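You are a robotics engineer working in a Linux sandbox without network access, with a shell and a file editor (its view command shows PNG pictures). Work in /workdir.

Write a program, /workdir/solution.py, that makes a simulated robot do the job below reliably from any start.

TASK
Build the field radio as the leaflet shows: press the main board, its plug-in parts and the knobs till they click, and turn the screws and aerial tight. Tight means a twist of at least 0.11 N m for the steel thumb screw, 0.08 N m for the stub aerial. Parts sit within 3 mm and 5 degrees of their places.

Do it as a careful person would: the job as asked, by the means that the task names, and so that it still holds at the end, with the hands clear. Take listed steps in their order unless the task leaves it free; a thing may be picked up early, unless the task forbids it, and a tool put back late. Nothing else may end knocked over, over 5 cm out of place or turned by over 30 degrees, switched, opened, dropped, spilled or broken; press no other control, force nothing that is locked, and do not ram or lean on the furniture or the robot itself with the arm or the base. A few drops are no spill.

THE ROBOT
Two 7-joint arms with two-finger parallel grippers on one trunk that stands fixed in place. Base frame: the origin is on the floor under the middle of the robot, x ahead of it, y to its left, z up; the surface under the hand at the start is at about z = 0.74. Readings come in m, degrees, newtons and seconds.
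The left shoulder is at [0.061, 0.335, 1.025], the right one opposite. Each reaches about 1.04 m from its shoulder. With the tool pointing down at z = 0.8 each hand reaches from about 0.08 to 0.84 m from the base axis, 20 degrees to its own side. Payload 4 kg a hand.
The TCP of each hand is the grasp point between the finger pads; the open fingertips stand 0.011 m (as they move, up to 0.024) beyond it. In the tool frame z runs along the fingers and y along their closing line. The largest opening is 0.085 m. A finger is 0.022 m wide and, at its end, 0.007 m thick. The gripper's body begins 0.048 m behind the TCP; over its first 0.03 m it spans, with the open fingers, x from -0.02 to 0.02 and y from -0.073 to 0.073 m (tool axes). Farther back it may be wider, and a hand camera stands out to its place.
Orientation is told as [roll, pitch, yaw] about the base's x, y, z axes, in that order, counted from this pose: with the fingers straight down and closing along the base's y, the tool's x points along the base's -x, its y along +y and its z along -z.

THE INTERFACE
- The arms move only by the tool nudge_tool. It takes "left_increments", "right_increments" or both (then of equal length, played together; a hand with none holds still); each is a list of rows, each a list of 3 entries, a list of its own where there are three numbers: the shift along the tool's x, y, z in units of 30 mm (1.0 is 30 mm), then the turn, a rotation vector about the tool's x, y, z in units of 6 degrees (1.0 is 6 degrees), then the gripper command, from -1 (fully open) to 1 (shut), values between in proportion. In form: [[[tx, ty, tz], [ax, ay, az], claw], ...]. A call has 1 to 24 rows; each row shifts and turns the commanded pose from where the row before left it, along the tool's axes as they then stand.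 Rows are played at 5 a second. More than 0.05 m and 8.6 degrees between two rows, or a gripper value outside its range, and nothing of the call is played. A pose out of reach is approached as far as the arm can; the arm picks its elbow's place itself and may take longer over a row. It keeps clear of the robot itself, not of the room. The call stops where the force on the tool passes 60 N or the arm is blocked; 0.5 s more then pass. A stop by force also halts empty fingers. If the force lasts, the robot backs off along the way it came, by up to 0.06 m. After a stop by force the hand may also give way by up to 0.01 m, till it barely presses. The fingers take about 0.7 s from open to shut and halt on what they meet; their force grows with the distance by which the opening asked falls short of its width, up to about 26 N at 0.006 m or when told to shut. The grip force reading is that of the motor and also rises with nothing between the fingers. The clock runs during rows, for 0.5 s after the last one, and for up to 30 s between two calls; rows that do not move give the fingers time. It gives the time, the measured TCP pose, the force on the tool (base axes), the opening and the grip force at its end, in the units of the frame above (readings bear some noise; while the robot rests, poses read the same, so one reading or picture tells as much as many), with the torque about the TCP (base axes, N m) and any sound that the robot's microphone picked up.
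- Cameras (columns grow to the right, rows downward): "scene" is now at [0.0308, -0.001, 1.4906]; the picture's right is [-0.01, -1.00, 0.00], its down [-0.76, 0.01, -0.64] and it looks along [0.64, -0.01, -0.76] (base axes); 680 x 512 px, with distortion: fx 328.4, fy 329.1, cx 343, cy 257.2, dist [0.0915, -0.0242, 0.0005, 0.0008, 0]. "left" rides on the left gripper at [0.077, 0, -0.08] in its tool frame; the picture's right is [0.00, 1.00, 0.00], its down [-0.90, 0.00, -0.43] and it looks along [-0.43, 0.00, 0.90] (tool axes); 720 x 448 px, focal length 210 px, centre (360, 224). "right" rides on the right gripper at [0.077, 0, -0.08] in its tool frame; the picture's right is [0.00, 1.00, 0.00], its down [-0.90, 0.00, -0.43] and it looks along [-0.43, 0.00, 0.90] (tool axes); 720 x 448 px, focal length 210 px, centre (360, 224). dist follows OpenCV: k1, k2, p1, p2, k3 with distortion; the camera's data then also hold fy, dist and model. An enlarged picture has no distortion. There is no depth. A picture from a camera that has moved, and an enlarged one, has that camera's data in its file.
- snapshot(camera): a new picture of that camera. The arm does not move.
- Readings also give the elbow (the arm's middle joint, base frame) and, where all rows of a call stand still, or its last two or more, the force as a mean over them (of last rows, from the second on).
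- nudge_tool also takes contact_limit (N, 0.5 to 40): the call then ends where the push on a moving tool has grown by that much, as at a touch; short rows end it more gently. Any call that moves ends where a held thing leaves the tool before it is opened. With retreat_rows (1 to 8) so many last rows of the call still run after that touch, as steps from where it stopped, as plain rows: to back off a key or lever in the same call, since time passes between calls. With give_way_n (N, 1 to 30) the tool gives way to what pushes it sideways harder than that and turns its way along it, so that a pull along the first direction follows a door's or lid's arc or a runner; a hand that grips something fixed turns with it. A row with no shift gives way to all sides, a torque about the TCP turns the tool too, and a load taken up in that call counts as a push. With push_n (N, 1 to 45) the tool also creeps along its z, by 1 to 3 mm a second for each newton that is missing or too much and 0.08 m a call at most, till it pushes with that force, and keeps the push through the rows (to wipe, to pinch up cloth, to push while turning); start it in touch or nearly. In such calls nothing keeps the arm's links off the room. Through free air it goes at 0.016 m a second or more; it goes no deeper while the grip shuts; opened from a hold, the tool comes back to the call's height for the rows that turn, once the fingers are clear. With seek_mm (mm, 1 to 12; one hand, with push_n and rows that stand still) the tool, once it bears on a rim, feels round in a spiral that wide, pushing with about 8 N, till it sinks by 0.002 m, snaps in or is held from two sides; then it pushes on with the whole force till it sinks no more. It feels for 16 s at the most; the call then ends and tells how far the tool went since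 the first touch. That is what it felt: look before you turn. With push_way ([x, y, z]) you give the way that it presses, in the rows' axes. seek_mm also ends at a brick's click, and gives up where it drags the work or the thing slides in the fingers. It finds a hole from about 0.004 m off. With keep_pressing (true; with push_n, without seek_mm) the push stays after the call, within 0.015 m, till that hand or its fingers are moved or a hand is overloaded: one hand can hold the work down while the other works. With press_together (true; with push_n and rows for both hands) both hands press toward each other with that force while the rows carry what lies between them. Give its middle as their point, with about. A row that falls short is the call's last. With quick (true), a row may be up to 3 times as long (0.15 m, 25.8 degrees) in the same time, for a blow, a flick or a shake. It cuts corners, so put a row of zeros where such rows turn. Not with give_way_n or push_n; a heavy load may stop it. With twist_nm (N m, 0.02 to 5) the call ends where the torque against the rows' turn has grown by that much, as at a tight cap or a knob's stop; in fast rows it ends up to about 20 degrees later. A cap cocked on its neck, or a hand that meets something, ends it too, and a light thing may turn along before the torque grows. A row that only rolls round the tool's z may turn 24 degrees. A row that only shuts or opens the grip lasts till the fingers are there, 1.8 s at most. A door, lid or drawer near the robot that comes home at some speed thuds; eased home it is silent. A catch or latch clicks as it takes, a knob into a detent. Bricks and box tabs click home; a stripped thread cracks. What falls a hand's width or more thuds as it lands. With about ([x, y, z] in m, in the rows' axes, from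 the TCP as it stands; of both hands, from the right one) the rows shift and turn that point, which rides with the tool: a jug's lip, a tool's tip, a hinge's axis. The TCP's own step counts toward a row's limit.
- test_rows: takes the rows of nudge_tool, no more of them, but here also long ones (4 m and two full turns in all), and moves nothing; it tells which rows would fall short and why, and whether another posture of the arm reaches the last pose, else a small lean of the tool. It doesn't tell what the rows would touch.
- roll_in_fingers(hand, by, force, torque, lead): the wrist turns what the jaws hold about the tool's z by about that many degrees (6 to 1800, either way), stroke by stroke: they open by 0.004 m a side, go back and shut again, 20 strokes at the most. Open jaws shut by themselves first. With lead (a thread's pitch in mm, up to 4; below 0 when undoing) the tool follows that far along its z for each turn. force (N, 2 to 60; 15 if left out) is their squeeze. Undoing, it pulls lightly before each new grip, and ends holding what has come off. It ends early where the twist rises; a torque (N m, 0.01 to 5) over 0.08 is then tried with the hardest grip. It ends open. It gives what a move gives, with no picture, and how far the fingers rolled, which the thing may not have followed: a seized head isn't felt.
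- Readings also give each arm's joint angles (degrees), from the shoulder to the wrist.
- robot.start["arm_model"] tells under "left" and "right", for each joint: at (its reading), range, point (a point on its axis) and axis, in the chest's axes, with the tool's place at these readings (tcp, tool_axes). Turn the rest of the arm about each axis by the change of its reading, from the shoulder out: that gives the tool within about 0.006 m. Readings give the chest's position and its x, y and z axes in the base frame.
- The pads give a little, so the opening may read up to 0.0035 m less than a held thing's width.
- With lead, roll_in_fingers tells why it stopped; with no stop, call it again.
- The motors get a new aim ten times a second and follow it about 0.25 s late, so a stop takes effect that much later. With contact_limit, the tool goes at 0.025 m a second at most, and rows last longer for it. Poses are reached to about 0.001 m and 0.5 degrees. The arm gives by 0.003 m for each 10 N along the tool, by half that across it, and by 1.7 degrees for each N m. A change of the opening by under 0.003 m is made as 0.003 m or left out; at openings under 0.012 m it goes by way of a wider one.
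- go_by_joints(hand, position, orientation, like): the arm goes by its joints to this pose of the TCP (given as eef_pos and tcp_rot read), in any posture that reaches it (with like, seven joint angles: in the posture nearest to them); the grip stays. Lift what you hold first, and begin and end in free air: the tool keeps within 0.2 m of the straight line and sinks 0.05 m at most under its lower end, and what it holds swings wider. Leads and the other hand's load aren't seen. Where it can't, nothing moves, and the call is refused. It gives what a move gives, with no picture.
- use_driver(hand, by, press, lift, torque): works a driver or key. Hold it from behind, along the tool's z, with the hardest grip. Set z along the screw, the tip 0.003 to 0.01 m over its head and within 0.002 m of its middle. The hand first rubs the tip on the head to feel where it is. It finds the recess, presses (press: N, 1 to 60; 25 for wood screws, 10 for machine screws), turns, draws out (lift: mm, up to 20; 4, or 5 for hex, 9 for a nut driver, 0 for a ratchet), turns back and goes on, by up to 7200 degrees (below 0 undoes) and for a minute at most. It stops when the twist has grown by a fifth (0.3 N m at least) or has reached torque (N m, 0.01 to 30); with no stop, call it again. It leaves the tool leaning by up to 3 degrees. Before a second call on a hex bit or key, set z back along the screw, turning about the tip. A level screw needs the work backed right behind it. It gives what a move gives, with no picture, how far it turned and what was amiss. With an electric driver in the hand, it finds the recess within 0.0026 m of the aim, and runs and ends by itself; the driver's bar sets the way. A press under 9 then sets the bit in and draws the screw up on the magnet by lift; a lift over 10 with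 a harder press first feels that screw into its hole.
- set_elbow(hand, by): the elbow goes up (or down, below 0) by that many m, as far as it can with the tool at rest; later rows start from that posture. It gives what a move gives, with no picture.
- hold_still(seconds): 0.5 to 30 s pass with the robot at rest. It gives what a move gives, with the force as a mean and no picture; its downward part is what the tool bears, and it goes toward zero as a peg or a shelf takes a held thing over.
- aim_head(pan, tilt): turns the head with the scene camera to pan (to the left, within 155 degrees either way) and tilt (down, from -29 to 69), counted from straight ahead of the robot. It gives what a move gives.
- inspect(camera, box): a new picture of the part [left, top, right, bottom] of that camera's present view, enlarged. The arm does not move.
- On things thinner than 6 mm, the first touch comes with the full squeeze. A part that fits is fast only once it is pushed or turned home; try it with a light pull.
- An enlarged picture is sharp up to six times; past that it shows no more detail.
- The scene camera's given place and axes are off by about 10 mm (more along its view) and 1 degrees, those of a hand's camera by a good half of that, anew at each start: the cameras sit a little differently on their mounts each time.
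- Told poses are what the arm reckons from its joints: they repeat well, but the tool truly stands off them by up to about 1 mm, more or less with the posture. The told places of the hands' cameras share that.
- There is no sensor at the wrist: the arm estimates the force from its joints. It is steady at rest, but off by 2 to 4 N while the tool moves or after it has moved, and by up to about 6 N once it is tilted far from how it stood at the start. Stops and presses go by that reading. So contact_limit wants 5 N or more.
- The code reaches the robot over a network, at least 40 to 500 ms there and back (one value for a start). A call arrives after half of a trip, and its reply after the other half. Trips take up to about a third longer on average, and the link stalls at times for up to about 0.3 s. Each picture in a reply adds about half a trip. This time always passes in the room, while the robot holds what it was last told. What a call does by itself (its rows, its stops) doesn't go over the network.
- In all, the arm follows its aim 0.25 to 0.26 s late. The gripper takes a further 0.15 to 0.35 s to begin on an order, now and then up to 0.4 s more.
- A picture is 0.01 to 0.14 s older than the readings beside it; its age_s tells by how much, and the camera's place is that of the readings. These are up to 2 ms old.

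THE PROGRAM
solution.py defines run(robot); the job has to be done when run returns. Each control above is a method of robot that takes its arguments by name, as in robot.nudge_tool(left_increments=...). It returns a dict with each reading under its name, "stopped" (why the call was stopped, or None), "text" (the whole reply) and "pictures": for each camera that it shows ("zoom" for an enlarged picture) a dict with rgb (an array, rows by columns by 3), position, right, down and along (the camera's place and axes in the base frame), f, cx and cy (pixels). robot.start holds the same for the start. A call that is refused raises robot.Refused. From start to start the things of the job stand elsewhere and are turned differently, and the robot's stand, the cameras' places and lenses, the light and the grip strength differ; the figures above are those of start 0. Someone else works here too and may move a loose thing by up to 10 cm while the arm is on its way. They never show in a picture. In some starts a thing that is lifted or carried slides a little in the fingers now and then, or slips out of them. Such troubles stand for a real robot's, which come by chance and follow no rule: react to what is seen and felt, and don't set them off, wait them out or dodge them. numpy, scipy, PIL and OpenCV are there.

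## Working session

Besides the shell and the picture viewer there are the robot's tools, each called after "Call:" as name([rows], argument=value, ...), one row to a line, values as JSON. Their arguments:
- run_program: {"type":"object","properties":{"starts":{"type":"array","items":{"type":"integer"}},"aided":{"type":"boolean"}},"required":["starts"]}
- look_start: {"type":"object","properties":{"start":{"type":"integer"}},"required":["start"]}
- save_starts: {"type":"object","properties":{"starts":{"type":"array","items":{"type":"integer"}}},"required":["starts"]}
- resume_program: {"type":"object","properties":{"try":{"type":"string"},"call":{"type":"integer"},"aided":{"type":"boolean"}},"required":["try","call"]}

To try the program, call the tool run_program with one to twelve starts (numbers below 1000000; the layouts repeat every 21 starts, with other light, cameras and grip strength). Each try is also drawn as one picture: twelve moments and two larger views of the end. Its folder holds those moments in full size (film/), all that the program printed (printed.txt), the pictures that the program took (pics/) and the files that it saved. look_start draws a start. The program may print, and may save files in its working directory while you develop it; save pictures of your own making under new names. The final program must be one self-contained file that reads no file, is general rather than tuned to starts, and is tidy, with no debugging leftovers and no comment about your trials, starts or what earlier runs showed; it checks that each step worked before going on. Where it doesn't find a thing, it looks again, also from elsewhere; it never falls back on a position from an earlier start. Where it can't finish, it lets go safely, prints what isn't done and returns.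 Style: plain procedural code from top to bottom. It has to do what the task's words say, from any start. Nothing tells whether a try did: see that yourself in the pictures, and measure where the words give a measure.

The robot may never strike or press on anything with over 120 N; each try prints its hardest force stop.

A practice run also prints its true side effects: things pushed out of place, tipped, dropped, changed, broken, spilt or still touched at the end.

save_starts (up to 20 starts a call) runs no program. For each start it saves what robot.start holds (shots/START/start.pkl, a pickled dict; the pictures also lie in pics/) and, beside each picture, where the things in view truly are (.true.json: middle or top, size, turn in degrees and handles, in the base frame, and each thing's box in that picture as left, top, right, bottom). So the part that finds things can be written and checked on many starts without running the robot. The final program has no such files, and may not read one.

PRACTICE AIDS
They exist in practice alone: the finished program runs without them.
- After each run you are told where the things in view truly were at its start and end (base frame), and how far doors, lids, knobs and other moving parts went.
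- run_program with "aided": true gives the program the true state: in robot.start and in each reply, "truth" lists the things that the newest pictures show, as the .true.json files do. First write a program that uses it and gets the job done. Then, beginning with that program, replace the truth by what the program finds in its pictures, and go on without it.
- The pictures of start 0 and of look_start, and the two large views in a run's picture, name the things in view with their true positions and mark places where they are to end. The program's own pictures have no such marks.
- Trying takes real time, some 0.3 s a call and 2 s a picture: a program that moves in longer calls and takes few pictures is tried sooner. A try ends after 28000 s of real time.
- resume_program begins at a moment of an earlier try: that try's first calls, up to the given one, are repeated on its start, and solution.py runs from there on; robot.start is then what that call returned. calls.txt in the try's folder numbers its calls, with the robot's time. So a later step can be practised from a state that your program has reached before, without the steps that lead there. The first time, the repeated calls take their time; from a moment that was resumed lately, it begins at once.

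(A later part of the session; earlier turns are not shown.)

```bash
cd /workdir && cat src/g_plan.py
```

```text
# ---------------------------------------------------------------- planning how to take a thing to its place

# Where each thing may be pinched: the middle, the closing line, the width, and how poor a hold that is.
PINCHES = {
    'board': [((5, 0, 6), Y, 17.7, 0)],
    'lid': [((-5, 10, 30), Y, 12.2, 0)],
    'display': [((0, 0, 13), Y, 22, 0), ((0, 0, 13), X, 34, 0), ((0, 0, 7.8), Y, 28, 1.5), ((0, 0, 7.8), X, 38, 1.5)],
    'processor': [((0, -12, 13), X, 18, 5), ((0, 0, 7.8), Y, 40, 1), ((0, 0, 7.8), X, 24, 1)],
    'tuner': [((0, 0, 12.5), Y, 18, 0), ((0, 0, 12.5), X, 14.7, 0), ((0, 0, 7.8), Y, 30, 1.5), ((0, 0, 7.8), X, 21, 1.5)],
    'crystal': [((0, 0, 11.5), Y, 21, 0), ((0, 0, 11.5), X, 13, 0), ((0, 0, 8), Z, 16, 2)],
    'buzzer': [((0, 0, 12.3), apply(spin(way), Y), 15, 0) for way in (0, 30, 60)] + [((0, 0, 9), Y, 15, 0.7)],
    'battery': [((0, 0, 12), Y, 48, 0), ((0, 0, 12), X, 26, 0), ((0, 0, 9), Z, 18, 0.5)],
    'shield': [((0, 0, 13), Y, 40, 0), ((0, 0, 13), X, 30, 0)],
    'screw': [((0, 0, 20), Y, 20, 0)],
    'knob': [((0, 0, 8), Y, 22.3, 0)],
    'aerial': [((0, 0, 37), Y, 14, 0)]}
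STEEPEST = {'screw': 12, 'aerial': 12, 'lid': 12, 'board': 22, 'buzzer': 25}
TORQUES = {'screw': 0.16, 'aerial': 0.12}
TIGHT, ROOMY = 7, 14
REGRIP = 5.0
SHOVE = 10


def grips_by(m, pinches):
    """Tool poses in a thing's frame that pinch it cleanly, with their widths and costs."""
    points = np.vstack([m['edges'][:, 0], m['corners']])
    pitches = np.r_[np.arange(0, 360, 10), 175, 185]
    across, depth = grid((-5, -2.5, 0, 2.5, 5), (2, 3.5, 5, 8)).T
    grips, widths, costs = [], [], []
    for middle, line, width, cost in pinches:
        tip = fingertip(width)
        frames = (pose(middle) @ swing(Y, line) @ turn(np.outer(pitches, Y)))[:, None] @ spin([0, 180])
        for frame in frames.reshape(-1, 4, 4):
            tools = frame @ pose(np.c_[across, 0 * depth, depth - tip])
            x, y, z = np.moveaxis(apply(inverse(tools), points), -1, 0)
            clean = ~np.any((np.abs(x) < 12) & (z < tip + 0.8) & (np.abs(y) > width / 2 + 0.4) | (z < -45), 1)
            grips.extend(tools[clean])
            widths.extend([width] * clean.sum())
            costs.extend((cost + 0.4 * (across / 5) ** 2 + 9 / depth ** 2)[clean])
    return np.array(grips), np.array(widths), np.array(costs)


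@functools.cache
def grips_of(kind):
    return grips_by(MODELS[kind], PINCHES[kind])


def twins_of(m, T):
    return T @ spin(np.arange(m['fold']) * 360 / m['fold'])


def ways_to_rest(kind):
    """The directions of a thing's frame that point up when it lies at rest."""
    if kind in UPRIGHT:
        return Z[None]
    if kind in ('screw', 'aerial', 'knob', 'buzzer'):
        return np.array([X, -X, Z, -Z][:{'screw': 2, 'aerial': 3}.get(kind, 4)])
    m = MODELS[kind]
    planes = planes_of(ConvexHull(m['corners']))
    steady = np.ones(len(planes), bool)
    for weight in m['faces'][:, 0].mean(0) + np.r_[np.eye(3), -np.eye(3)] * 1.5:
        feet = weight - (planes @ np.r_[weight, 1])[:, None] * planes[:, :3]
        steady &= depth_in(planes, feet) > -0.01
    return -planes[steady | (kind == 'crystal') & (np.abs(planes[:, :2]).max(1) > 0.999), :3]


def free_spots(job, thing):
    """Places along the mat with room for a thing and the fingers round it."""
    level, relief = job['mat'][2, 3], relief_of(job, thing)
    radius = np.linalg.norm(thing['model']['size'][:2]) / 2
    room = cv2.distanceTransform(np.uint8(relief < level + 1), cv2.DIST_L2, 5)
    bare = cv2.distanceTransform(np.uint8((relief > level - 1) & job['bare mat']), cv2.DIST_L2, 5) > radius + 10
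    merit = np.where(bare, room.clip(max=radius + 60), 0) - 0.1 * np.abs(np.arange(PLAN_SIZE[0]) + PLAN_CORNER[0] - 600)[:, None]
    spots = []
    for first in range(0, PLAN_SIZE[1], 125):
        band = merit[:, first:first + 125]
        cell = np.add(np.unravel_index(band.argmax(), band.shape), (0, first))
        if bare[tuple(cell)] and room[tuple(cell)] > radius + 12:
            spots.append(np.r_[PLAN_CORNER + cell, level])
    return np.reshape(spots, (-1, 3))


def laid_out(job, thing, ups):
    """The poses of a thing on the free spots, with one of these directions of its frame pointing up."""
    return (pose(free_spots(job, thing))[:, None] @ laid_down(thing['model'], ups, 30)).reshape(-1, 4, 4)


def resting_places(job, thing):
    """Poses on the mat, or for screws in the bar, where a thing can be put down for a new grip."""
    kind, relief = thing['kind'], relief_of(job, thing)
    holes = [T for T in perches(job, kind) if relief[cells_of(apply(T, rod(22, 0, 0)))].max() < T[2, 3] + 10]
    places = np.concatenate([laid_out(job, thing, ways_to_rest(kind)), *(twins_of(thing['model'], T) for T in holes)])
    for point in job['spoilt']:
        places = places[np.linalg.norm(places[:, :3, 3] - point, axis=1) > 40]
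    return places


def leaned(hand, tools):
    """Tool poses tipped about their fingertips toward the shoulder, as far as the arm's length demands."""
    for _ in range(3):
        arm = arm_of(hand, shift(z=25) @ tools)
        angle = np.degrees((np.linalg.norm(arm, axis=-1) - REACH + 2).clip(0) / WRIST)
        tools = about(turn(unit(np.cross(tools[..., :3, 2], arm)) * angle[..., None]), apply(tools, 20 * Z)) @ tools
    return tools


def askew(kind, grips, leeway):
    """How ill these grips serve to press or turn a thing home."""
    tilt = angle_between(grips[:, :3, 2], -Z)
    cost = np.where(tilt < STEEPEST.get(kind, 60) + leeway, (tilt / 32) ** 2, np.inf)
    if kind in TORQUES:
        x, _, z = apply(inverse(grips), PINCHES[kind][0][0]).T
        cost += 0.4 * tilt + 0.5 * x ** 2 + 0.2 * np.abs(z - 19)
    return cost


def strain(job, hand, tools, margin=0):
    """How awkward these tool poses are for an arm, the more so within a margin of its limits; infinite where it can't take them."""
    lean, roll, lifted = lean_of(tools), np.abs(roll_of(hand, tools)), shift(z=25) @ tools
    spare = REACH - np.linalg.norm(arm_of(hand, lifted), axis=1)
    cost = (lean / 32) ** 2 + (roll / 150) ** 4 + 0.3 * (spare < 12) + 2 * (np.minimum(spare, ROLL - roll) < margin)
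    cost[(lean > 61) | ~in_reach(hand, tools) | ~in_reach(hand, lifted)] = np.inf
    for T in job['beyond'][hand]:
        alike = np.sum(tools[:, :3, :3] * T[:3, :3], (1, 2)) > 2.85
        cost[alike & (np.linalg.norm(tools[:, :3, 3] - T[:3, 3], axis=1) < 120)] = np.inf
    return cost


def picking(job, hand, tools):
    """Tool poses for a pick, leaned at need, and their costs; a lean that tips the closing line is the worse."""
    tipped = leaned(hand, tools)
    angle, skew = (angle_between(tipped[:, :3, axis], tools[:, :3, axis]) for axis in (2, 1))
    return tipped, strain(job, hand, tipped) + np.where(angle < 20, 0.4 * angle + 0.6 * skew, np.inf)


def room_round(job, thing):
    """The relief without a thing, padded by several margins, and the thing's own."""
    relief = relief_of(job, thing)
    room = {by: padded(relief, by) for by in range(4)}
    room['own'] = np.zeros_like(relief)
    if thing['pose'] is not None:
        np.maximum.at(room['own'], *imprint(thing['model'], thing['pose']))
    return room


def crowding(room, tools, widths, descending):
    """0 where the fingers have room to spare at these poses, more the less they have, infinite where they don't fit."""
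    def clear(i, *checks):
        for relief, part, spare, margin in checks:
            i = i.copy()
            for width in np.unique(widths[i]):
                j = i & (widths == width)
                i[j] = clearance(room[relief], apply(tools[j], gripper_points(width + spare)[part])) > margin
        return i

    fits = clear(np.ones(len(tools), bool), (0, 0, 0, 0.3), (0, 0, TIGHT, 0.3), (1, 1, TIGHT, 0))
    safe = clear(fits, (1, 0, 0, 0.8), (1, 0, TIGHT, 0.8), (3, 1, TIGHT, 1.5))
    roomy = clear(safe, (2, 0, ROOMY, 1.3), (3, 1, ROOMY, 3), *[('own', 0, ROOMY, 0.5)] * int(descending))
    fits = roomy | clear(fits & ~roomy, *[('own', 0, TIGHT, 0.5)] * int(descending))
    return np.select([roomy, safe & fits, fits], [0, 1, 5], np.inf)


def cheapest_route(table, costs, resting):
    """The (station, hand, grip) entries along the cheapest way from a start to a seat, and its cost.

    The table's stations are the starts, then a slice of resting places, then the seats.
    """
    onward = np.where(np.arange(len(table)) < resting.stop, np.inf, 0).astype(np.float32)
    direct = finish = table[resting.stop:].min(0) + costs
    for regrips in range(4):
        total = table[:resting.start] + finish
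        if regrips == 3 or total.min() < REGRIP * (regrips + 1):
            break
        onward[resting] = REGRIP + (table[resting] + finish).min((1, 2), initial=np.inf)
        finish = np.minimum(direct, (table[resting] + onward[resting, None, None]).min(0, initial=np.inf) + costs)
    station, hand, grip = np.unravel_index(total.argmin(), total.shape)
    route = [(station, hand, grip)]
    while np.isfinite(total.min()) and len(route) < 10:
        station = (table[:, hand, grip] + onward).argmin()
        route.append((station, hand, grip))
        if station >= resting.stop:
            break
        hand, grip = np.unravel_index((table[station] + finish).argmin(), finish.shape)
        route.append((station, hand, grip))
    return route, total.min()


def plan_by(job, thing, room, rests, seats, hand):
    """The best first move of a way from where a thing is to one of the seats, resting on the way at need."""
    kind = thing['kind']
    grips, widths, costs = grips_of(kind)
    holding = thing['pose'] is None
    if holding:
        count = len(grips) * (len(rests) > 0)
        grips = np.concatenate([inverse(job['held'][hand][1])[None], grips[:count]])
        widths, costs = np.r_[round(opening_of(job, hand)), widths[:count]], np.r_[0, costs[:count]]
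    first = pose()[None] if holding else twins_of(thing['model'], thing['pose'])
    stations, resting = np.concatenate([first, rests, seats]), slice(len(first), len(first) + len(rests))
    seating = askew(kind, grips, 8 * (holding & (np.arange(len(grips)) == 0)))
    detour = gap(stations, tool_of(job, hand) if holding else first[0])[0] + gap(stations, seats[0])[0]
    table = np.full((len(stations), 2, len(grips)), np.inf, np.float32)
    for (s, station), (h, name) in itertools.product(enumerate(stations), enumerate(HANDS)):
        g = (grips[:, :3, 2] @ station[2, :3] < -0.48) & (np.isfinite(seating) | (s < resting.stop))
        if s >= resting.start:
            table[s, h, g] = strain(job, name, station @ grips[g], 4) + (detour[s] / 1500 if s < resting.stop else seating[g])
        elif not holding:
            tools, table[s, h, g] = picking(job, name, station @ grips[g])
            if hand:
                table[s, h, g] += gap(tools, tool_of(job, name))[1].clip(max=90) / 90 if name == hand else 2
    checked = np.zeros(table.shape, bool)
    if holding:
        table[resting.stop:, :, 0] *= 0.5
        table[:, 1 - HANDS.index(hand), 0] = np.inf
        table[0, HANDS.index(hand), 0] = 0
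        checked[0] = True
    while True:
        route, cost = cheapest_route(table, np.float32(costs), resting)
        if not np.isfinite(cost):
            return {'cost': np.inf}
        if all(checked[entry] for entry in route):
            break
        for s, h, g in route:
            if not checked[s, h, g]:
                alike = np.sum(grips[:, :3, :3] * grips[g, :3, :3], (1, 2)) > 2.85
                g = np.flatnonzero(alike & ~checked[s, h] & np.isfinite(table[s, h]))
                tools = leaned(HANDS[h], stations[s] @ grips[g]) if s < resting.start else stations[s] @ grips[g]
                table[s, h, g] += crowding(room, tools, widths[g], s < resting.start)
                checked[s, h, g] = True
    (start, h, g), (end, _, _) = route[:2]
    tool = leaned(HANDS[h], stations[start] @ grips[g])
    log('route', kind, round(float(cost), 1), [(HANDS[h], stations[s, :3, 3].round().tolist(), round(float(lean_of(stations[s] @ grips[g])))) for s, h, g in route]) #dev
    return {'cost': cost, 'hand': HANDS[h], 'tool': tool, 'grip': grips[g], 'width': widths[g],
            'start': stations[start], 'goal': stations[end], 'seated': end >= resting.stop, 'rough': False}


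def plan_roughly(job, thing, room, hand):
    """A level pinch across the whole of a hemmed-in thing, which serves only to move it to a free spot."""
    corners, T, pinches = thing['model']['corners'], thing['pose'], []
    for line in apply(inverse(pose(axes=T[:3, :3])) @ spin(np.arange(0, 180, 12)), Y):
        along = corners @ line
        near, far = corners[along < along.min() + 1].mean(0), corners[along > along.max() - 1].mean(0)
        pinches.append(((near + far) / 2, line, round(np.ptp(along)), (angle_between(far - near, line) / 10) ** 2))
    grips, widths, costs = grips_by(thing['model'], [pinch for pinch in pinches if pinch[2] < 70])
    places, plans = laid_out(job, thing, T[2:3, :3]), [{'cost': np.inf}]
    for name in HANDS * (len(places) > 0):
        tools, cost = picking(job, name, T @ grips)
        cost += costs + 2 * (name != hand)
        i = np.argsort(cost)[:min(3000, np.isfinite(cost).sum())]
        cost[i] += crowding(room, tools[i], widths[i], True)
        for g in i[np.argsort(cost[i])[:1]]:
            onward = strain(job, name, places @ grips[g]) + crowding(room, places @ grips[g], np.full(len(places), widths[g]), False)
            plans.append({'cost': cost[g] + onward.min(), 'hand': name, 'tool': tools[g], 'grip': grips[g], 'width': widths[g],
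                          'start': T, 'goal': places[onward.argmin()], 'seated': False, 'rough': True})
    log('route', thing['kind'], 'ROUGH', [(round(p['cost'], 1), p.get('width')) for p in plans], [(plan['hand'], plan['goal'][:3, 3].round().tolist(), round(float(lean_of(plan['tool'])))) for plan in plans[1:]]) #dev
    return min(plans, key=lambda plan: plan['cost'])


def plan_shove(job, thing, room):
    """A level push with the shut fingers that gives a hemmed-in thing more room; its stroke is None where no push would help."""
    skin, middle = apply(thing['pose'], thing['model']['faces'][:, 0]), middle_of(thing)
    free = cv2.distanceTransform(np.uint8((room[0] < skin[:, 2].min() + 4) & job['bench']), cv2.DIST_L2, 5)
    fingers, plans = np.vstack(gripper_points(0)), []
    for axes, hand in itertools.product(spin(np.arange(0, 360, 15)) @ DOWN, HANDS):
        way = axes[:3, 1]
        along = (skin - middle) @ way
        tools, cost = picking(job, hand, pose(middle + np.outer(np.linspace(along.min() - 10, 0, 8), way) + fingertip(0) * Z) @ axes)
        lift = 1.5 - clearance(room[1], apply(tools, fingers)).min()
        touched = along[skin[:, 2] > middle[2] + lift + 2]
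        gain = (free[cells_of(middle + SHOVE * way)] - free[cells_of(middle)]) * (len(touched) > 5)
        plans.append({'cost': cost[0] - gain, 'hand': hand, 'tool': shift(z=lift) @ tools[0],
                      'stroke': way * (SHOVE + 3 + touched.min() - along.min()) if gain > 3 and np.isfinite(cost[0]) else None})
    log('route', thing['kind'], 'SHOVE', [(p['hand'], round(p['cost'], 1), p['tool'][:3, 3].round(1), p['stroke']) for p in sorted(plans, key=lambda p: p['cost'])[:1]]) #dev
    return min(plans, key=lambda plan: plan['cost'])


def plan_for(job, thing, seats, hand=None):
    """How to go on with a thing that lies loose or is held by the hand."""
    room = room_round(job, thing)
    plan = plan_by(job, thing, room, np.zeros((0, 4, 4)), seats, hand)
    if plan['cost'] > REGRIP + 4:
        plan = plan_by(job, thing, room, resting_places(job, thing), seats, hand)
    if not np.isfinite(plan['cost']):
        if thing['pose'] is None:
            forget_setbacks(job)
            raise Trouble(f"there is no way to bring the {thing['kind']} to its place")
        plan = plan_roughly(job, thing, room, hand)
    if not np.isfinite(plan['cost']):
        return plan_shove(job, thing, room)
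    plan['spare'] = TIGHT if crowding(room, plan['tool'][None], plan['width'][None], True)[0] else ROOMY
    return plan
```

```bash
cd /workdir && cat src/b_models.py src/d_world.py; cat t92.py; cat off.py
```

```text
# ---------------------------------------------------------------- the radio's parts (mm; x to the right, y to the back)

CORNERS = [(-100, 50), (100, 50), (-100, -50), (100, -50)]
SHAFTS = [(-58, -38), (-8, -38), (42, -38)]
BOARD_HOLES = [(-74, -23), (-74, 23), (74, -23), (74, 23)]
BOARD_AT = (-12, 10)
BAY_AT = (87, 0)
STUD_AT = (82, 8)
BAR_HOLES = (-90, -30, 30, 90)


def case_solids():
    solids = [solid(box(220, 120, 0, 36), 'olive', box(214, 114, 3, 36)),
              solid(box(31.4, 53.4, 3, 11, *BAY_AT), 'black', box(27.4, 49.4, 3, 11, *BAY_AT))]
    solids += [solid(rod(14, 3, 36, x, y), 'olive', rod(6.4, 20, 36, x, y)) for x, y in CORNERS]
    for x, y in np.sign(CORNERS):
        solids += [solid(box(8, 30, 0, 13, 114.3 * x, 53.3 * y), 'wood'), solid(box(22, 8, 0, 13, 99 * x, 64.3 * y), 'wood')]
    for x, y in SHAFTS:
        solids += [solid(rod(15.2, 3, 21, x, y), 'metal'), solid(lathe([(6, 21), (6, 50), (4.4, 51)], x, y), 'metal')]
    for x, y in BOARD_HOLES:
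        x, y = x + BOARD_AT[0], y + BOARD_AT[1]
        solids += [solid(rod(7.2, 3, 9, x, y), 'metal'), solid(lathe([(3.7, 9), (3.7, 14), (1.7, 15)], x, y), 'metal')]
    return solids


def board_solids():
    top = 1.6
    solids = [solid(box(160, 56, 0, top), 'green'),
              solid(box(34.4, 44.4, top, 5.5, -52, 0), 'metal', box(30.6, 40.6, top, 5.5, -52, 0)),
              solid(wedge(21, 13, 11.7, top, 9.6, -52), 'red', wedge(15.5, 10.5, 7.5, top, 9.6, -52)),
              solid(wedge(23.5, 16.5, 12.7, top, 9.6, -18), 'blue', wedge(18.3, 13.7, 8.5, top, 9.6, -18)),
              solid(box(11.7, 17.7, top, 9.6, 5), 'grey', box(7.5, 13.5, top, 9.6, 5)),
              solid(box(11.7, 11.7, top, 9.6, 25), 'black', box(7.5, 7.5, top, 9.6, 25)),
              solid(wedge(31, 22, 11.7, top, 9.6, 56), 'purple', wedge(25.5, 19.5, 7.5, top, 9.6, 56))]
    return solids + [solid(rod(4.5, top - 0.05, top, x, y), 'hole') for x, y in BOARD_HOLES]


def lid_solids():
    top = 7
    solids = [solid(box(220, 120, 4, top), 'olive', box(34, 22, 4, top, 44, 10)),
              solid(rounded(85, 12.2, 25.5, 37, 2.5, -21, 10), 'black'),
              solid(apply(shift(*STUD_AT) @ spin(30), rod(13.4, top, 10, sides=6)), 'brass'), solid(rod(6, 10, 17, *STUD_AT), 'metal')]
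    solids += [solid(rod(9, top, 25, x, 10), 'olive') for x in (-56, 14)]
    solids += [solid(rod(7, top - 0.05, top, x, y), 'hole') for x, y in CORNERS]
    return solids + [solid(rod(9, top - 0.05, top, x, y), 'hole') for x, y in SHAFTS]


def plug(near, far, d):
    return solid(np.vstack([wedge(near - 1.3, far - 1.3, d - 1.3, 0, 0), wedge(near, far, d, 1, 7)]), 'black')


def holder(w, d):
    return model([solid(box(w + 10, d + 10, 0, 12), 'black', box(w + 2, d + 2, 0, 12))], fold=2)


MODELS = {
    'mat': model([solid(box(860, 340, -12, 0), 'mat')], 6),
    'bar': model([solid(box(200, 20, 0, 12), 'black')] + [solid(rod(7, 11.95, 12, x), 'hole') for x in BAR_HOLES], 1.5, 2),
    'tuner holder': holder(15, 7),
    'processor holder': holder(18, 8),
    'display holder': holder(25, 7),
    'crystal holder': holder(7, 13),
    'buzzer holder': holder(7, 7),
    'case': model(case_solids(), 2.5),
    'board': model(board_solids(), 1.5),
    'lid': model(lid_solids(), 2.5),
    'tuner': model([plug(15, 10, 7), solid(box(21, 30, 7, 8.6), 'red'),
                    solid(box(14.7, 18, 8.6, 15.6), 'metal')],
                   dots=[(1.2, 12.7, 8.6), (6.3, 12.7, 8.6), (-8.1, 12.6, 8.6), (8.1, 10.8, 8.6), (-8.1, 10.6, 8.6)]),
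    'processor': model([plug(18, 13, 8), solid(box(24, 40, 7, 8.6), 'blue'),
                        solid(box(16, 16, 8.6, 11, 0, 8), 'black'), solid(box(18, 9, 8.6, 16.6, 0, -12), 'black')]),
    'display': model([plug(25, 19, 7), solid(box(38, 28, 7, 8.6), 'purple'),
                      solid(box(34, 22, 8.6, 17.6), 'black'), solid(box(29, 15, 17.6, 17.8), 'screen')],
                     dots=[(2, 11.8, 8.6), (16.4, -11.9, 8.6)]),
    'crystal': model([plug(7, 7, 13), solid(rounded(13, 21, 7, 16, 2), 'metal')], fold=2, usual=(70, 90)),
    'buzzer': model([plug(7, 7, 7), solid(lathe([(15, 7), (15, 17.4), (14, 18)]), 'black'),
                     solid(rod(2.8, 18, 18.1), 'brass')], fold=4, usual=(0, 90, 180), dots=[(0, 0, 18.1)]),
    'battery': model([solid(rounded(26, 48, 0, 18, 2.5), 'orange'),
                      solid(rounded(26.1, 21.3, -0.05, 18.05, 2.5).clip((-99, -8.15, -99), (99, 8.15, 99)), 'black')], fold=2, usual=(0, 90)),
    'shield': model([solid(box(30, 40, 0, 21), 'metal', box(28, 38, 0, 20))], fold=2,
                    dots=[(x, y, 21) for x in (-8, 0, 8) for y in (-12, -4, 4, 12)]),
    'screw': model([solid(lathe([(4, 0), (6, 1), (6, 9)]), 'steel'), solid(rod(11.6, 9, 15), 'steel'),
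                    solid(lathe([(18.8, 15), (20, 15.6), (20, 24.4), (18.8, 25)]), 'steel', ribbed=True)], fold=ROUND, usual=(0, 65, 90)),
    'knob': model([solid(lathe([(22.3, 0.1), (22.3, 15), (19, 17)]), 'black', rod(8, 0.1, 12), True),
                   solid(rod(22.3, 0, 0.1), 'steel', rod(8, 0, 0.1)), solid(rod(15.2, 17, 17.1), 'metal')], fold=ROUND, usual=(0, 90, 180)),
    'aerial': model([solid(rod(15, 0, 11.5), 'brass'), solid(lathe([(14, 11.5), (14, 45), (9, 92), (7, 95)]), 'black')], 1.5, ROUND),
}

# A thin mast could slip between the points by which the hand is checked for collisions, so it gets a wider berth.
BULK = {**MODELS, 'aerial': model([solid(lathe([(15, 0), (15, 20), (30, 55), (30, 99)]), 'black')], 5)}


# ---------------------------------------------------------------- the gripper (tool frame)

def fingertip(opening):
    """How far the fingertips stand beyond the TCP."""
    return np.sqrt(57.5 ** 2 - (opening / 2 - 5.5) ** 2) - 33.1


def slab(half_width, outline, side=1):
    """A plate of the finger linkage, from its (y, z) outline."""
    return np.array([(x, side * y, z) for x in (-half_width, half_width) for y, z in outline])


def pad_solids(opening):
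    tip = fingertip(opening)
    outline = [(side * x, tip - z) for side in (-1, 1) for x, z in ((11, 37.5), (11, 5), (10.3, 2.5), (8.5, 0.7), (6, 0))]
    return [solid(np.array([(x, side * (opening / 2 + y), z) for x, z in outline for y in layer]), material)
            for side in (-1, 1) for layer, material in (((0, 1.5), 'black'), ((1.5, 7), 'grey'))]


def finger_solids(opening):
    y, z = opening / 2, fingertip(opening)
    crank = np.radians(45.6 * (1 - opening / 85) - 7)
    cy, cz = 30.6 + 31.7 * np.cos(crank), -83.5 + 31.7 * np.sin(crank)
    back = [(y + 7, z - 5), (y + 11, z - 5), (y + 13.5, z - 10), (y + 14, z - 38), (y + 7, z - 38)]
    knuckle = [(y + 1, z - 46), (y + 3, z - 39), (y + 13, z - 38), (y + 15, z - 45), (20, -82), (6, -78)]
    link = [(y + 12, z - 34), (y + 28, z - 44), (y + 33, z - 51), (cy + 7, cz), (cy, cz - 7), (25, -90)]
    return [solid(slab(half, outline, side), 'black') for side in (-1, 1)
            for half, outline in ((7.5, back), (19.5, knuckle), (16, link))]


def body_solids():
    return [solid(box(60, 50, -80, -62), 'black'), solid(rod(78, -150, -72, sides=16), 'black'),
            solid(rod(94, -355, -145, sides=16), 'white'), solid(box(34, 30, -114, -78, 84), 'black'),
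            solid(box(50, 14, -125, -95, 55), 'black'), solid(box(30, 36, -132, -83, -47), 'black'),
            solid(box(50, 94, -205, -140, 62), 'white')]


@functools.cache
def gripper_points(opening):
    """Points on the fingers' ends (closely set) and on the rest of the hand, for collision checks."""
    def skin(solids, spacing):
        return np.vstack([s['hull'].points for s in solids] + [edge_samples(s['hull'], spacing)[:, 0] for s in solids]
                         + [face_samples(s['hull'], 1.5 * spacing)[:, 0] for s in solids])

    def thinned(points, cell):
        return points[np.unique(np.round(points / cell), axis=0, return_index=True)[1]]

    fingers = finger_solids(opening)
    near = thinned(skin(pad_solids(opening) + fingers[::3], 2.5), 1.5)
    far = thinned(skin(fingers[1::3] + fingers[2::3], 7), 6)
    return near[near[:, 2] > fingertip(opening) - 30], np.vstack([far, thinned(skin(body_solids(), 14), 10)])


# ---------------------------------------------------------------- the relief: how high things stand, per square mm

TABLE = 740
PLAN_CORNER = np.array([250, -800])
PLAN_SIZE = (850, 1750)


def cells_of(points):
    cell = (np.asarray(points)[..., :2] - PLAN_CORNER + 0.5).astype(int)
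    return cell[..., 0].clip(0, PLAN_SIZE[0] - 1), cell[..., 1].clip(0, PLAN_SIZE[1] - 1)


def clearance(relief, points):
    """How far the lowest of the points stays above the relief."""
    return (points[..., 2] - relief[cells_of(points)]).min(-1)


def upright_crossing(planes, xy):
    """The heights between which plumb lines run inside a convex shape."""
    slope = np.where(np.abs(planes[:, 2]) < 1e-6, 1e-6, planes[:, 2])
    z = -(xy @ planes[:, :2].T + planes[:, 3]) / slope
    return np.where(slope < 0, z, -np.inf).max(1), np.where(slope > 0, z, np.inf).min(1)


def imprint(m, T):
    """The cells under a model, with the height of its top over each."""
    parts = []
    for s, (outer, inner, _, _) in zip(m['solids'], m['shapes']):
        corners = apply(T, s['hull'].points)[:, :2]
        xy = grid(*(np.arange(np.floor(low), high + 1) for low, high in zip(corners.min(0), corners.max(0))))
        bottom, top = upright_crossing(outer @ inverse(T) - (0, 0, 0, 0.3), xy)
        if inner is not None:
            floor, rim = upright_crossing(inner @ inverse(T) + (0, 0, 0, 0.2), xy)
            top = np.where((floor < rim) & (rim > top - 0.7), floor - 0.6, top)
        parts.append(np.c_[xy, top][top > bottom])
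    points = np.vstack(parts)
    return cells_of(points), points[:, 2].astype(np.float32) - 0.3


def new_thing(kind, T):
    thing = {'kind': kind, 'model': MODELS[kind], 'seat': None, 'clicked': False, 'fast': False, 'last seen': None,
             'plug seen': False, 'pads read': False, 'reversed': False, 'rolled': 0, 'misses': 0, 'misfits': 0, 'troubles': 0}
    put(thing, T)
    return thing


def put(thing, T):
    """Notes where a thing is; None while it is in a hand or lost."""
    thing['pose'] = T
    thing['imprint'] = None if T is None else imprint(BULK[thing['kind']], T)


def lose(thing, point):
    """Notes that a thing is no longer where it was, but may be near a point."""
    put(thing, None)
    thing.update({'last seen': point, 'seat': None, 'fast': False, 'plug seen': False})


def dismiss(job, thing):
    """Notes that a thing was mistaken for being where it is noted."""
    job['mistaken'].append((thing['kind'], middle_of(thing)))
    lose(thing, middle_of(thing))


def middle_of(thing):
    return apply(thing['pose'], thing['model']['middle'])


def standing(job, *but):
    return [thing for thing in job['things'] if thing['pose'] is not None and not any(thing is other for other in but)]


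def named(job, kind):
    return [thing for thing in job['things'] if thing['kind'] == kind]


def fitted(job):
    return [thing for thing in job['things'] if thing['seat'] is not None]


def bases(job):
    """The things on which a small part might come to lie."""
    return [thing for thing in standing(job) if thing['seat'] is not None or thing['model']['size'][0] > 100]


def relief_with(job, things):
    relief = job['ground'].copy()
    for thing in things:
        np.maximum.at(relief, *thing['imprint'])
    return relief


def relief_of(job, *but):
    return relief_with(job, standing(job, *but))


def padded(relief, by):
    return cv2.dilate(relief, cv2.getStructuringElement(cv2.MORPH_ELLIPSE, (2 * by + 1,) * 2))


def update_relief(job):
    job['padded relief'] = padded(np.maximum(relief_of(job), job['ground'] + 12), 12)
from off import *
import dev,sys,time
job=restore('j2118_2.pkl');job['tool']={};job['now']={h+'_gripper_width':0.0852 for h in HANDS}
me=[t for t in named(job,'screw') if t['seat'] is None][0];m=me['model']
dev.versus=lambda k,T:(round(float(angle_between(T[:3,2],Z))),round(apply(T,m['middle'])[2]))
pairs=[(659,661,(491,-77,752.5)),(667,669,(493,-77,752.5)),(672,674,(493,-77,752.5)),(677,679,(493,-77,752.5)),(708,710,(528,66,764.5)),(714,716,(528,66,764.5)),(765,767,(568,35,776.5)),(791,793,(750,120,803.5)),(796,798,(750,120,803.5)),(801,803,(750,120,803.5)),(808,810,(750,120,803.5))]
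for a,b,c in pairs[int(sys.argv[1])::2]:
    h='right' if a==659 else 'left'
    vs=[offview(job,h,n,c[2]) for n in (a,b)]
    for tilt,dz in ((178,1),(0,-9)):
        put(me,pose(np.add(c,(1,-1,dz)))@turn((0,tilt,0))@pose(-m['middle']));t0=time.time()
        T,merit=fit_lying(job,vs,me)
        print(a,'prior',tilt,'->',round(float(angle_between(T[:3,2],Z))),(apply(T,m['middle'])-c).round(1),round(merit,2),f'{time.time()-t0:.0f}s',' '.join(f'{v[0]}@{v[1]}:{s}/{sc}' for v,s,sc in DEV['fits']),flush=True)
from dev import *
import json,dev
def shot_of(run,n,cam='*'):
    f=glob.glob(f'/workdir/runs/{run}/pics/{n:03d}_{cam}.png')[0]
    return {**json.load(open(f[:-3]+'json')),'rgb':cv2.imread(f)[...,::-1].copy()}
def offjob(run):
    job={'tool':{},'claw':dict.fromkeys(HANDS,-1.0),'held':dict.fromkeys(HANDS),'lens':{},'things':[],'at work':None,'click':False,'reviewed':[],'searches':0,'vain searches':0,'mistaken':[],'ground':np.full(PLAN_SIZE,TABLE+140,np.float32),'now':{h+'_gripper_width':0.0852 for h in HANDS},'run':run}
    forget_setbacks(job);update_relief(job)
    for h in HANDS:
        s=shot_of(run,0,h);job['tool'][h]=camera_pose(s)@inverse(MOUNT)
        job['lens'][h]={'told mount':MOUNT,'error':pose(),'offsets':[],'f':s['f'],'centre':np.array([s['cx'],s['cy']]),'size':np.array(s['rgb'].shape[1::-1])}
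        job['lens'][h]['cast']=mat_tint(s['rgb'],wide_view(job,h,job['tool'][h]))
    return job
def offview(job,hand,n,z=765,cam='*',dist=None):
    s=shot_of(job['run'],n,cam);C=camera_pose(s);job['tool'][hand]=C@inverse(MOUNT);job['lens'][hand]['offsets']=[]
    ray=C[:3,:3]@np.r_[(np.array(s['rgb'].shape[1::-1])/2-(s['cx'],s['cy']))/s['f'],1]
    point=C[:3,3]+ray*(dist or (z-C[2,3])/ray[2]) if s['f']>215 else np.r_[C[:2,3],TABLE]
    return view_of(job,hand,s,point)
def offsurvey(run,cal,wides,strips):
    job=offjob(run)
    wide=[offview(job,h,0,cam=h) for h in HANDS];mat=find_mat(wide);lay_ground(job,wide,mat)
    fits=[fit_at(job,[v],'case',spot) for v in wide for spot in spots_for(job,[v],'case',3)]
    case=note(job,'case',max(fits,key=lambda f:f[1])[0]);views=[]
    for h in HANDS:
        b,f,p,t=cal[h];front=offview(job,h,f)
        T=max((home_in([front],MODELS['case'],case['pose']@spin(w),28) for w in (0,180)),key=lambda f:f[1])[0]
        job['lens'][h]['error'],T=calibrate([front,offview(job,h,b),offview(job,h,t)],offview(job,h,p,dist=110),T);put(case,T)
        print(h,six(job['lens'][h]['error']),six(T))
        wide=[remounted(v,job['lens'][v['hand']]['error']) for v in wide]+[offview(job,h,wides[h])]
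        views+=[offview(job,h,n,752) for n in strips[h]]
    level=case['pose'][2,3]
    mat=home_in(wide[-2:],MODELS['mat'],pose((*job['mat'][:2,3],level),job['mat'][:3,:3]),14)[0]
    lay_ground(job,wide+views,shift(*mat[:2,3],level)@spin(rotvec_of(mat)[2]))
    case['seat'],job['radio']=pose(),case['model']
    return job,views
S2118=('027_start2118',{'left':(6,10,11,14),'right':(59,63,64,67)},{'left':15,'right':68},{'left':[19,20,24,25,28,29,33,34,37,39,42,43,47,48,51,52],'right':[72,73,77,78,81,82]})
```

```bash
cd /workdir && grep -n "usual" src/*.py | cut -c1-220; cat src/d_search.py
```

```text
src/a_geometry.py:159:def model(solids, spacing=1.0, fold=1, usual=(0,), dots=()):
src/a_geometry.py:162:    fold is how often the shape repeats about z; usual lists the tilts at which it likes to lie; dots are small marks on its top.
src/a_geometry.py:187:            'materials': np.array(materials), 'ribbed': np.array(ribbed), 'usual': np.array(usual),
src/b_models.py:77:    'crystal': model([plug(7, 7, 13), solid(rounded(13, 21, 7, 16, 2), 'metal')], fold=2, usual=(70, 90)),
src/b_models.py:79:                     solid(rod(2.8, 18, 18.1), 'brass')], fold=4, usual=(0, 90, 180), dots=[(0, 0, 18.1)]),
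src/b_models.py:81:                      solid(rounded(26.1, 21.3, -0.05, 18.05, 2.5).clip((-99, -8.15, -99), (99, 8.15, 99)), 'black')], fold=2, usual=(0, 90)),
src/b_models.py:85:                    solid(lathe([(18.8, 15), (20, 15.6), (20, 24.4), (18.8, 25)]), 'steel', ribbed=True)], fold=ROUND, usual=(0, 65, 90)),
src/b_models.py:87:                   solid(rod(22.3, 0, 0.1), 'steel', rod(8, 0, 0.1)), solid(rod(15.2, 17, 17.1), 'metal')], fold=ROUND, usual=(0, 90, 180)),
src/d_search.py:170:    """From 0 where a model lies in a way that is usual for it, to 1 far from any such way."""
src/d_search.py:172:    return (np.abs(tilt[:, None] - m['usual']).min(1) / 45).clip(max=1)
src/e_robot.py:263:    """Where on the hand a camera is told to be; that may be a little farther along its view than the usual place."""


# ---------------------------------------------------------------- colours

# Log red and log blue over green, counted from the mat's; the least share of that tint that glare leaves;
# its spread; and the range of log brightness against the surroundings.
NEUTRAL = np.array([0.12, -0.06], np.float32)
COLOURS = {'mat': (0, 0, 1, 0.025, -0.9, 0.4), 'wood': (0.28, -0.37, 0.6, 0.045, -0.8, 0.5),
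           'black': (0.12, -0.06, 1, 0.08, -3, -0.6), 'hole': (0.05, -0.1, 1, 0.15, -3, -0.5),
           'metal': (0.12, -0.06, 1, 0.05, -0.6, 1.5), 'steel': (0.12, -0.06, 1, 0.06, -1.3, 1.5), 'grey': (0.12, -0.06, 1, 0.06, -1, 0.5),
           'olive': (0.05, -0.33, 0.6, 0.04, -1.2, 0.3), 'screen': (0.03, -0.3, 0.3, 0.04, -0.3, 0.6),
           'green': (-0.8, -0.68, 0.21, 0.07, -0.8, 0.6), 'blue': (-0.35, 0.6, 0.3, 0.11, -1.5, 0.3),
           'purple': (0.67, 0.87, 0.23, 0.1, -1.6, 0.3), 'red': (1.3, -0.2, 0.2, 0.1, -1.4, 0.4),
           'orange': (0.76, -0.8, 0.5, 0.12, -1.2, 0.6), 'brass': (0.43, -0.85, 0.5, 0.1, -0.8, 0.7)}
MATERIALS = list(COLOURS)


def tints(rgb):
    level = np.log(rgb + np.float32(12))
    return level[..., ::2] - level[..., 1:2]


def mat_tint(rgb, view):
    """The tint that a camera gives the pale blue mat: the commonest cool one on the bench ahead."""
    uv = project(view, grid(np.arange(500, 900, 8), span(500, 8), [TABLE])).round().astype(int)
    colours = rgb[tuple(uv[np.all((uv >= 0) & (uv < rgb.shape[1::-1]), 1)].T[::-1])]
    found, cool = tints(colours[colours.min(1) > 60]), grid(span(0.16, 0.02) - 0.12, span(0.16, 0.02))
    near = np.linalg.norm(found - cool[:, None], axis=2) < 0.035
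    return np.median(found[near[near.sum(1).argmax()]], axis=0)


def surroundings(rgb, scale):
    """The brightness round each pixel."""
    small = cv2.resize(rgb.mean(2).astype(np.uint8), None, fx=0.3 / scale, fy=0.3 / scale, interpolation=cv2.INTER_AREA)
    return cv2.resize(cv2.medianBlur(cv2.copyMakeBorder(small, *[13] * 4, cv2.BORDER_REFLECT), 27)[13:-13, 13:-13], rgb.shape[1::-1])


def unbent(tint):
    """Tints counted from white, on scales along which glare moves a colour in a straight line."""
    red, blue = np.moveaxis(tint - NEUTRAL, -1, 0)
    return np.stack([np.where(red < 0, np.expm1(red), red), blue], -1)


def colour_maps(rgb, around, cast, materials):
    """For each material, how much each pixel speaks for it rather than for the bare bench."""
    tint, brightness = unbent(tints(rgb) - cast), np.log((rgb.mean(2) + 12) / (around + 12))

    def likeness(name):
        red, blue, least, spread, darkest, brightest = COLOURS[name]
        pure = unbent(np.float32((red, blue)))
        share = np.clip(tint @ pure / (pure @ pure + 1e-9), least, 1.4)
        off = np.square(tint - share[..., None] * pure).sum(2) / spread ** 2
        return np.exp(-0.5 * (off + np.square((brightness - brightness.clip(darkest, brightest)) / 0.2)))

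    bench = {name: 3 * likeness(name) for name in ('mat', 'wood')}
    maps = []
    for name in materials:
        other = sum(likely for ground, likely in bench.items() if ground != name)
        mirrored = 0.8 if name in ('metal', 'steel') else 0.2
        maps.append(np.log((likeness(name) + mirrored * other) / (other + 0.2) + 1e-6).clip(-1.5, 1.5))
    return maps


# ---------------------------------------------------------------- searching pictures for models

def sphere(count):
    z = 1 - (2 * np.arange(count) + 1) / count
    a = np.arange(count) * np.pi * (3 - np.sqrt(5))
    return np.c_[np.sqrt(1 - z ** 2) * np.cos(a), np.sqrt(1 - z ** 2) * np.sin(a), z]


SIGHTS = sphere(300)
BINS = 8


def grid(*axes):
    return np.stack(np.meshgrid(*axes, indexing='ij'), -1).reshape(-1, len(axes)).astype(float)


def span(half, step):
    return step * np.arange(-round(half / step), round(half / step) + 1)


def spread_over(weights, count):
    return np.searchsorted(np.cumsum(weights), (np.arange(count) + 0.5) / count * np.sum(weights))


def aspect(m, sight):
    """What a model shows from one side: points, the way a line runs at each, the map that speaks for it, and its weight."""
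    if sight not in m['aspects']:
        eye = m['middle'] + 270 * SIGHTS[sight]
        point, tangent = m['edges'][visible_edges(m, eye), :2].transpose(1, 0, 2)
        across = np.cross(tangent, SIGHTS[sight])
        inside = [hidden_by(m, p + 3 * (p - eye), eye) for p in (point + unit(across), point - unit(across))]
        outward = unit(across) * (1.0 * inside[1] - inside[0])[:, None]
        lengths = m['spacing'] * np.linalg.norm(across, axis=1)
        outline = lengths * (inside[0] != inside[1])
        lengths = outline + (lengths - outline) * min(1, 0.8 * outline.sum() / (np.sum(lengths - outline) + 1))
        areas = visible_faces(m, eye) * (2 * m['spacing']) ** 2
        ribs = areas * m['ribbed']
        count = int(np.clip(1.6 * m['size'].max(), 44, 300))
        i, j, k, n = spread_over(lengths, count), spread_over(ribs, 12), spread_over(outline, count // 2), spread_over(areas, count)
        colour = np.unique(m['materials'], return_inverse=True)[1]
        parts = [(point[i], tangent[i], 0, lengths.sum() / len(i)),
                 (m['faces'][j, 0], Z, BINS, 3 * ribs.sum() / np.sqrt(areas.sum()) / len(j)),
                 (point[k] + 3 * outward[k], 0, 2 * BINS, 0.4 * outline.sum() / len(k)),
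                 (m['dots'], 0, 2 * BINS + 1, 6.0 * ~hidden_by(m, m['dots'], eye) * (SIGHTS[sight, 2] > 0.3)),
                 (m['faces'][n, 0], 0, 2 * BINS + 2 + colour[n], 3 * np.sqrt(areas.sum()) / count)]
        columns = [(p, np.zeros_like(p) + way, np.zeros(len(p), int) + layer, np.zeros(len(p), np.float32) + np.float32(weight))
                   for p, way, layer, weight in parts]
        m['aspects'][sight] = [np.concatenate(column) for column in zip(*columns)]
    return m['aspects'][sight]


def blank(view, solids, T, margin=0.0):
    """Marks the pixels that these solids cover as telling nothing."""
    for s in solids:
        outline = cv2.convexHull(project(view, apply(T, s['hull'].points)).clip(-9999, 9999).round().astype(np.int32))
        cv2.fillConvexPoly(view['mask'], outline, 1)
        cv2.polylines(view['mask'], [outline], True, 1, int(2 * margin) + 1)


def scale_at(view, point):
    """Pixels per mm."""
    return view['f'] / max(apply(inverse(view['pose']), point)[2], 30)


def edge_maps(image, width):
    """For each of some directions, how clear an edge runs within width pixels; then the same for a grain of many lines."""
    gx, gy = (cv2.Sobel(cv2.GaussianBlur(image, (0, 0), 0.6), -1, *d, scale=1 / 8) for d in ((1, 0), (0, 1)))
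    xx, xy, yy = (np.einsum('ijk,ijk->ij', a, b) for a, b in ((gx, gx), (gx, gy), (gy, gy)))
    a = np.arange(BINS, dtype=np.float32)[:, None, None] * np.float32(np.pi / BINS)
    across = np.sqrt((yy * np.cos(a) ** 2 - xy * np.sin(2 * a) + xx * np.sin(a) ** 2).clip(0))
    contrast = np.square((across - np.roll(across, BINS // 2, 0)).clip(0) / (image.mean(2) + 30))
    disc = cv2.getStructuringElement(cv2.MORPH_ELLIPSE, (width, width))
    maps = [cv2.dilate(c / (c + 0.05 ** 2), disc) for c in contrast]
    grain = [cv2.blur(c / (c + 0.02 ** 2), (7, 7)) for c in contrast]
    return [e - 0.2 - 0.5 * cv2.blur(e, (3 * width + 8,) * 2) for e in maps] + [(3 * g - 0.5).clip(max=1) for g in grain]


def dot_map(image, scale, width):
    """How clear a small round spot lies within width pixels."""
    level = np.log(cv2.GaussianBlur(image.mean(2), (0, 0), 0.55 * scale) + 30)
    xx, xy, yy = (cv2.Sobel(level, -1, *d, scale=scale ** 2 / 4) for d in ((2, 0), (1, 1), (0, 2)))
    weaker = np.square((np.abs(xx + yy) / 2 - np.hypot((xx - yy) / 2, xy)).clip(0))
    return cv2.dilate(weaker / (weaker + 0.05 ** 2), np.ones((width, width))) - 0.3


def corner_map(image):
    """Where edges of several directions meet, as they do on things but not in the wood's grain."""
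    level = np.log(cv2.GaussianBlur(image, (0, 0), 0.6) + 30)
    gx, gy = (cv2.Sobel(level, -1, *d, scale=1 / 8) for d in ((1, 0), (0, 1)))
    xx, xy, yy = (cv2.GaussianBlur(np.sum(a * b, 2), (0, 0), 4) for a, b in ((gx, gx), (gx, gy), (gy, gy)))
    weaker = np.sqrt(((xx + yy) / 2 - np.hypot((xx - yy) / 2, xy)).clip(0))
    return (weaker / 0.025 - 0.5).clip(-0.5, 1.5)


def window(view, corner, size, zoom):
    """Part of a picture, made smaller: its colours, the brightness round them, and which pixels tell something."""
    layers = np.dstack([view['rgb'], view['around']])
    (left, top), (w, h) = corner, np.round(size / zoom).astype(int)
    place = np.float32([[1, 0, -left], [0, 1, -top]])
    part = cv2.resize(cv2.warpAffine(layers, place, (w, h), flags=cv2.INTER_NEAREST, borderMode=cv2.BORDER_REPLICATE),
                      tuple(size), interpolation=cv2.INTER_AREA).astype(np.float32)
    mask = cv2.warpAffine(view['mask'], place, (w, h), flags=cv2.INTER_NEAREST, borderValue=1)
    return np.ascontiguousarray(part[..., :3]), part[..., 3], cv2.resize(mask, tuple(size)) == 0


def oddness(m, poses):
    """From 0 where a model lies in a way that is usual for it, to 1 far from any such way."""
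    tilt = angle_between(poses[:, :3, 2], Z)
    return (np.abs(tilt[:, None] - m['usual']).min(1) / 45).clip(max=1)


def scores(views, m, poses, offsets=np.zeros((1, 3)), slack=0.5):
    """How well each of the poses, moved by each of the offsets, accounts for the pictures, within some slack (mm)."""
    total = np.zeros((len(poses), len(offsets)), np.float32)
    middle = apply(poses, m['middle']).mean(0)
    for view in views:
        zoom = min(1.0, max(2.0 if m['ribbed'].any() else 1.0, 1 / slack) / scale_at(view, middle))
        sights, which = np.unique((unit(apply(inverse(poses), view['pose'][:3, 3]) - m['middle']) @ SIGHTS.T).argmax(1), return_inverse=True)
        points, ways, layers, weights = (np.array(a)[which] for a in zip(*(aspect(m, sight) for sight in sights)))
        uv = project(view, apply(poses, points))
        along = project(view, apply(poses, points + ways)) - uv
        layers = layers + np.round(np.arctan2(along[..., 1], along[..., 0]) / np.pi * BINS).astype(int) % BINS
        moves = np.round((project(view, middle + offsets) - project(view, middle)) * zoom).astype(int)
        margin = (np.abs(moves).max() + 8) / zoom
        uv = uv.clip(-margin, np.add(view['mask'].shape[::-1], margin))
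        corner = np.floor(uv.min((0, 1)) - margin)
        w, h = size = np.ceil((uv.max((0, 1)) + margin - corner) * zoom).astype(int)
        rgb, around, telling = window(view, corner, size, zoom)
        scale = zoom * scale_at(view, middle)
        width = 2 * round(slack * scale) + 1
        colours = colour_maps(rgb, around, view['cast'], np.unique(m['materials']))
        halo = -np.max(colours, 0).clip(0)
        maps = (np.array(edge_maps(rgb, width) + [halo, dot_map(rgb, scale, width)] + colours, np.float32) * telling).ravel()
        u, v = np.moveaxis(((uv - corner + 0.5) * zoom).astype(int), -1, 0)
        cells = (layers * h + v) * w + u
        steps, which = np.unique(moves @ (1, w), return_inverse=True)
        total += np.stack([np.einsum('ij,ij->i', maps.take(cells + step), weights) for step in steps], 1)[:, which]
    return total / len(views) * (1 - 0.15 * oddness(m, poses))[:, None]


def apart(m, A, poses):
    """How far a model's corners lie apart at two poses, on average, after allowing for its symmetry."""
    points = m['corners'][::1 + len(m['corners']) // 12]
    twins = apply(A @ spin(np.arange(m['fold']) * 360 / m['fold']), points)
    return np.linalg.norm(apply(poses, points)[..., None, :, :] - twins, axis=-1).mean(-1).min(-1)


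def best_of(views, m, poses, offsets, slack, count, distinct):
    """The best few poses of a search, no two of them alike."""
    table = scores(views, m, poses, offsets, slack)
    i, j = np.unravel_index(np.argsort(-table, axis=None)[:60 * count], table.shape)
    found, kept = pose(offsets[j]) @ poses[i], []
    while len(found) and len(kept) < count:
        kept.append(found[0])
        found = found[apart(m, found[0], found) > distinct]
    return np.array(kept)


def polish(views, m, poses, spread):
    """Fits the model from each of the poses; gives the best fit and its score."""
    fits = np.array([refine(views, m, T, spread, (1.6, 1, 0.6)) for T in poses])
    merit = np.mean([scores([view], m, fits, grid(span(1, 0.5), span(1, 0.5), [0])).max(1) for view in views], 0)
    return fits[merit.argmax()], merit.max()


def laid_down(m, ups, step):
    """The model with each of these directions pointing up, turned in steps, its middle over the origin and its lowest point on z = 0."""
    poses = (spin(np.arange(0, 360, step))[:, None] @ swing(ups, Z) @ pose(-m['middle'])).reshape(-1, 4, 4)
    return pose(-np.outer(apply(poses, m['corners'])[..., 2].min(1), Z)) @ poses


def attitudes(m, upright=False):
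    """Every way the model may lie, evenly spaced."""
    ups = grid(*[range(-2, 3)] * 3)
    ups = unit(ups[(np.abs(ups).max(1) == 2) & (np.degrees(np.arctan2(ups[:, 1], ups[:, 0])) % 360 < 360 / m['fold'])])
    if m['fold'] == ROUND:
        ups = apply(turn(np.outer(np.arange(0, 181, 15), Y)), Z)
    return laid_down(m, Z[None] if upright else ups, 15 if m['size'][0] < 100 else 3)


def views_of(views, point, count=2):
    """The views that show the surroundings of a point best, each from a place of its own."""
    def worth(view):
        return shown(view, project(view, point + grid(span(16, 8), span(16, 8), [0]))).sum() * scale_at(view, point) ** 0.1

    chosen = []
    for view in sorted(views, key=worth, reverse=True):
        if worth(view) > 8 and all(gap(view['pose'], other['pose'])[0] > 5 for other in chosen):
            chosen.append(view)
    return chosen[:count]


def plan_view(views, material, height, lowest=-1.5, cell=2.0):
    """From above: how much each place at this height looks like a material; 0 where it wasn't seen."""
    corner, size = PLAN_CORNER, (PLAN_SIZE[0] // 2, PLAN_SIZE[1] // 2)
    total, seen = np.zeros((2, *size), np.float32)
    ground = np.array([(0, 0), (0, 100), (100, 0), (100, 100)], np.float32)
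    for view in views:
        if 'colours' not in view:
            zoom = min(1.0, 0.8 / view['scale'])
            rgb, around, _ = window(view, (0, 0), np.round(np.multiply(view['mask'].shape[::-1], zoom)).astype(int), zoom)
            view['colours'] = dict(zip(MATERIALS, np.float16(colour_maps(rgb, around, view['cast'], MATERIALS))))
            view['colours']['corners'] = corner_map(rgb)
        likely = cv2.resize(np.float32(view['colours'][material]).clip(lowest), view['mask'].shape[::-1])
        near = view['pose'][:3, 3] + view['pose'][:3, 2] * 100
        spots = ground + np.float32((near[:2] - corner) / cell - 50)
        uv = project(view, np.c_[corner + cell * spots, np.full(4, height)])
        to_plan = cv2.getPerspectiveTransform(np.float32(uv), spots[:, ::-1].copy())
        telling = np.float32(view['mask'] == 0)
        total += cv2.warpPerspective(likely * telling, to_plan, size[::-1])
        seen += cv2.warpPerspective(telling, to_plan, size[::-1])
    return total / np.maximum(seen, 1)


def peaks(plan, width, count, least=0.1):
    """The cells where a plan, evened out over some width, is highest."""
    even = cv2.GaussianBlur(plan.clip(0), (0, 0), width / 3)
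    top = np.argwhere((even == cv2.dilate(even, np.ones((int(width) | 1,) * 2, np.uint8))) & (even > least))
    return top[np.argsort(-even[tuple(top.T)])[:count]]


def home_in(views, m, T, reach):
    """The pose of a large upright thing that stands within reach (mm) of T, and its score."""
    for step in (reach / 7, max(1.0, reach / 20), 1.0):
        ray = unit(T[:3, 3] - views[0]['pose'][:3, 3])
        poses = (pose(np.outer(span(min(8 * step, 20), min(2 * step, 5)), ray))[:, None] @ T @ spin(span(1.8 * step, 0.6 * step))).reshape(-1, 4, 4)
        found = best_of(views, m, poses, grid(span(7 * step, step), span(7 * step, step), [0]), step, 4, 2)
        T = found[0]
    return polish(views, m, found, (3, 3, 5, 2, 2, 2))


def find_tipped(views, m, spot):
    """The pose of a large flat thing that has come to lie askew near a spot, and its score."""
    tips = turn(np.r_[grid(span(12, 12), span(12, 12), [0]), 24 * np.array([X, -X])])
    poses = (pose(spot + np.outer(span(12, 12), Z))[:, None, None] @ spin(np.arange(0, 360, 6))[:, None] @ tips @ pose(-m['middle']))
    found = best_of(views[:2], m, poses.reshape(-1, 4, 4), grid(span(48, 6), span(48, 6), [0]), 5, 3, 20)
    for step in (3, 1.5):
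        tips = about(turn(grid(span(3 * step, 1.5 * step), span(3 * step, 1.5 * step), span(step, step))), m['middle'])
        poses = pose(np.outer(span(2 * step, 2 * step), Z))[:, None, None] @ found[:, None] @ tips
        found = best_of(views, m, poses.reshape(-1, 4, 4), grid(span(3 * step, step), span(3 * step, step), [0]), step, 3, 2 * step)
    rolled = (found[:, None] @ about(turn(np.outer(span(10, 5), X)), m['middle'])).reshape(-1, 4, 4)
    return polish(views, m, [best_fit(views, m, rolled, (5, 5, 8, 8, 8, 3), (3, 2, 1.2, 0.8, 0.5))], (1, 1, 1, 1, 1, 1))
```

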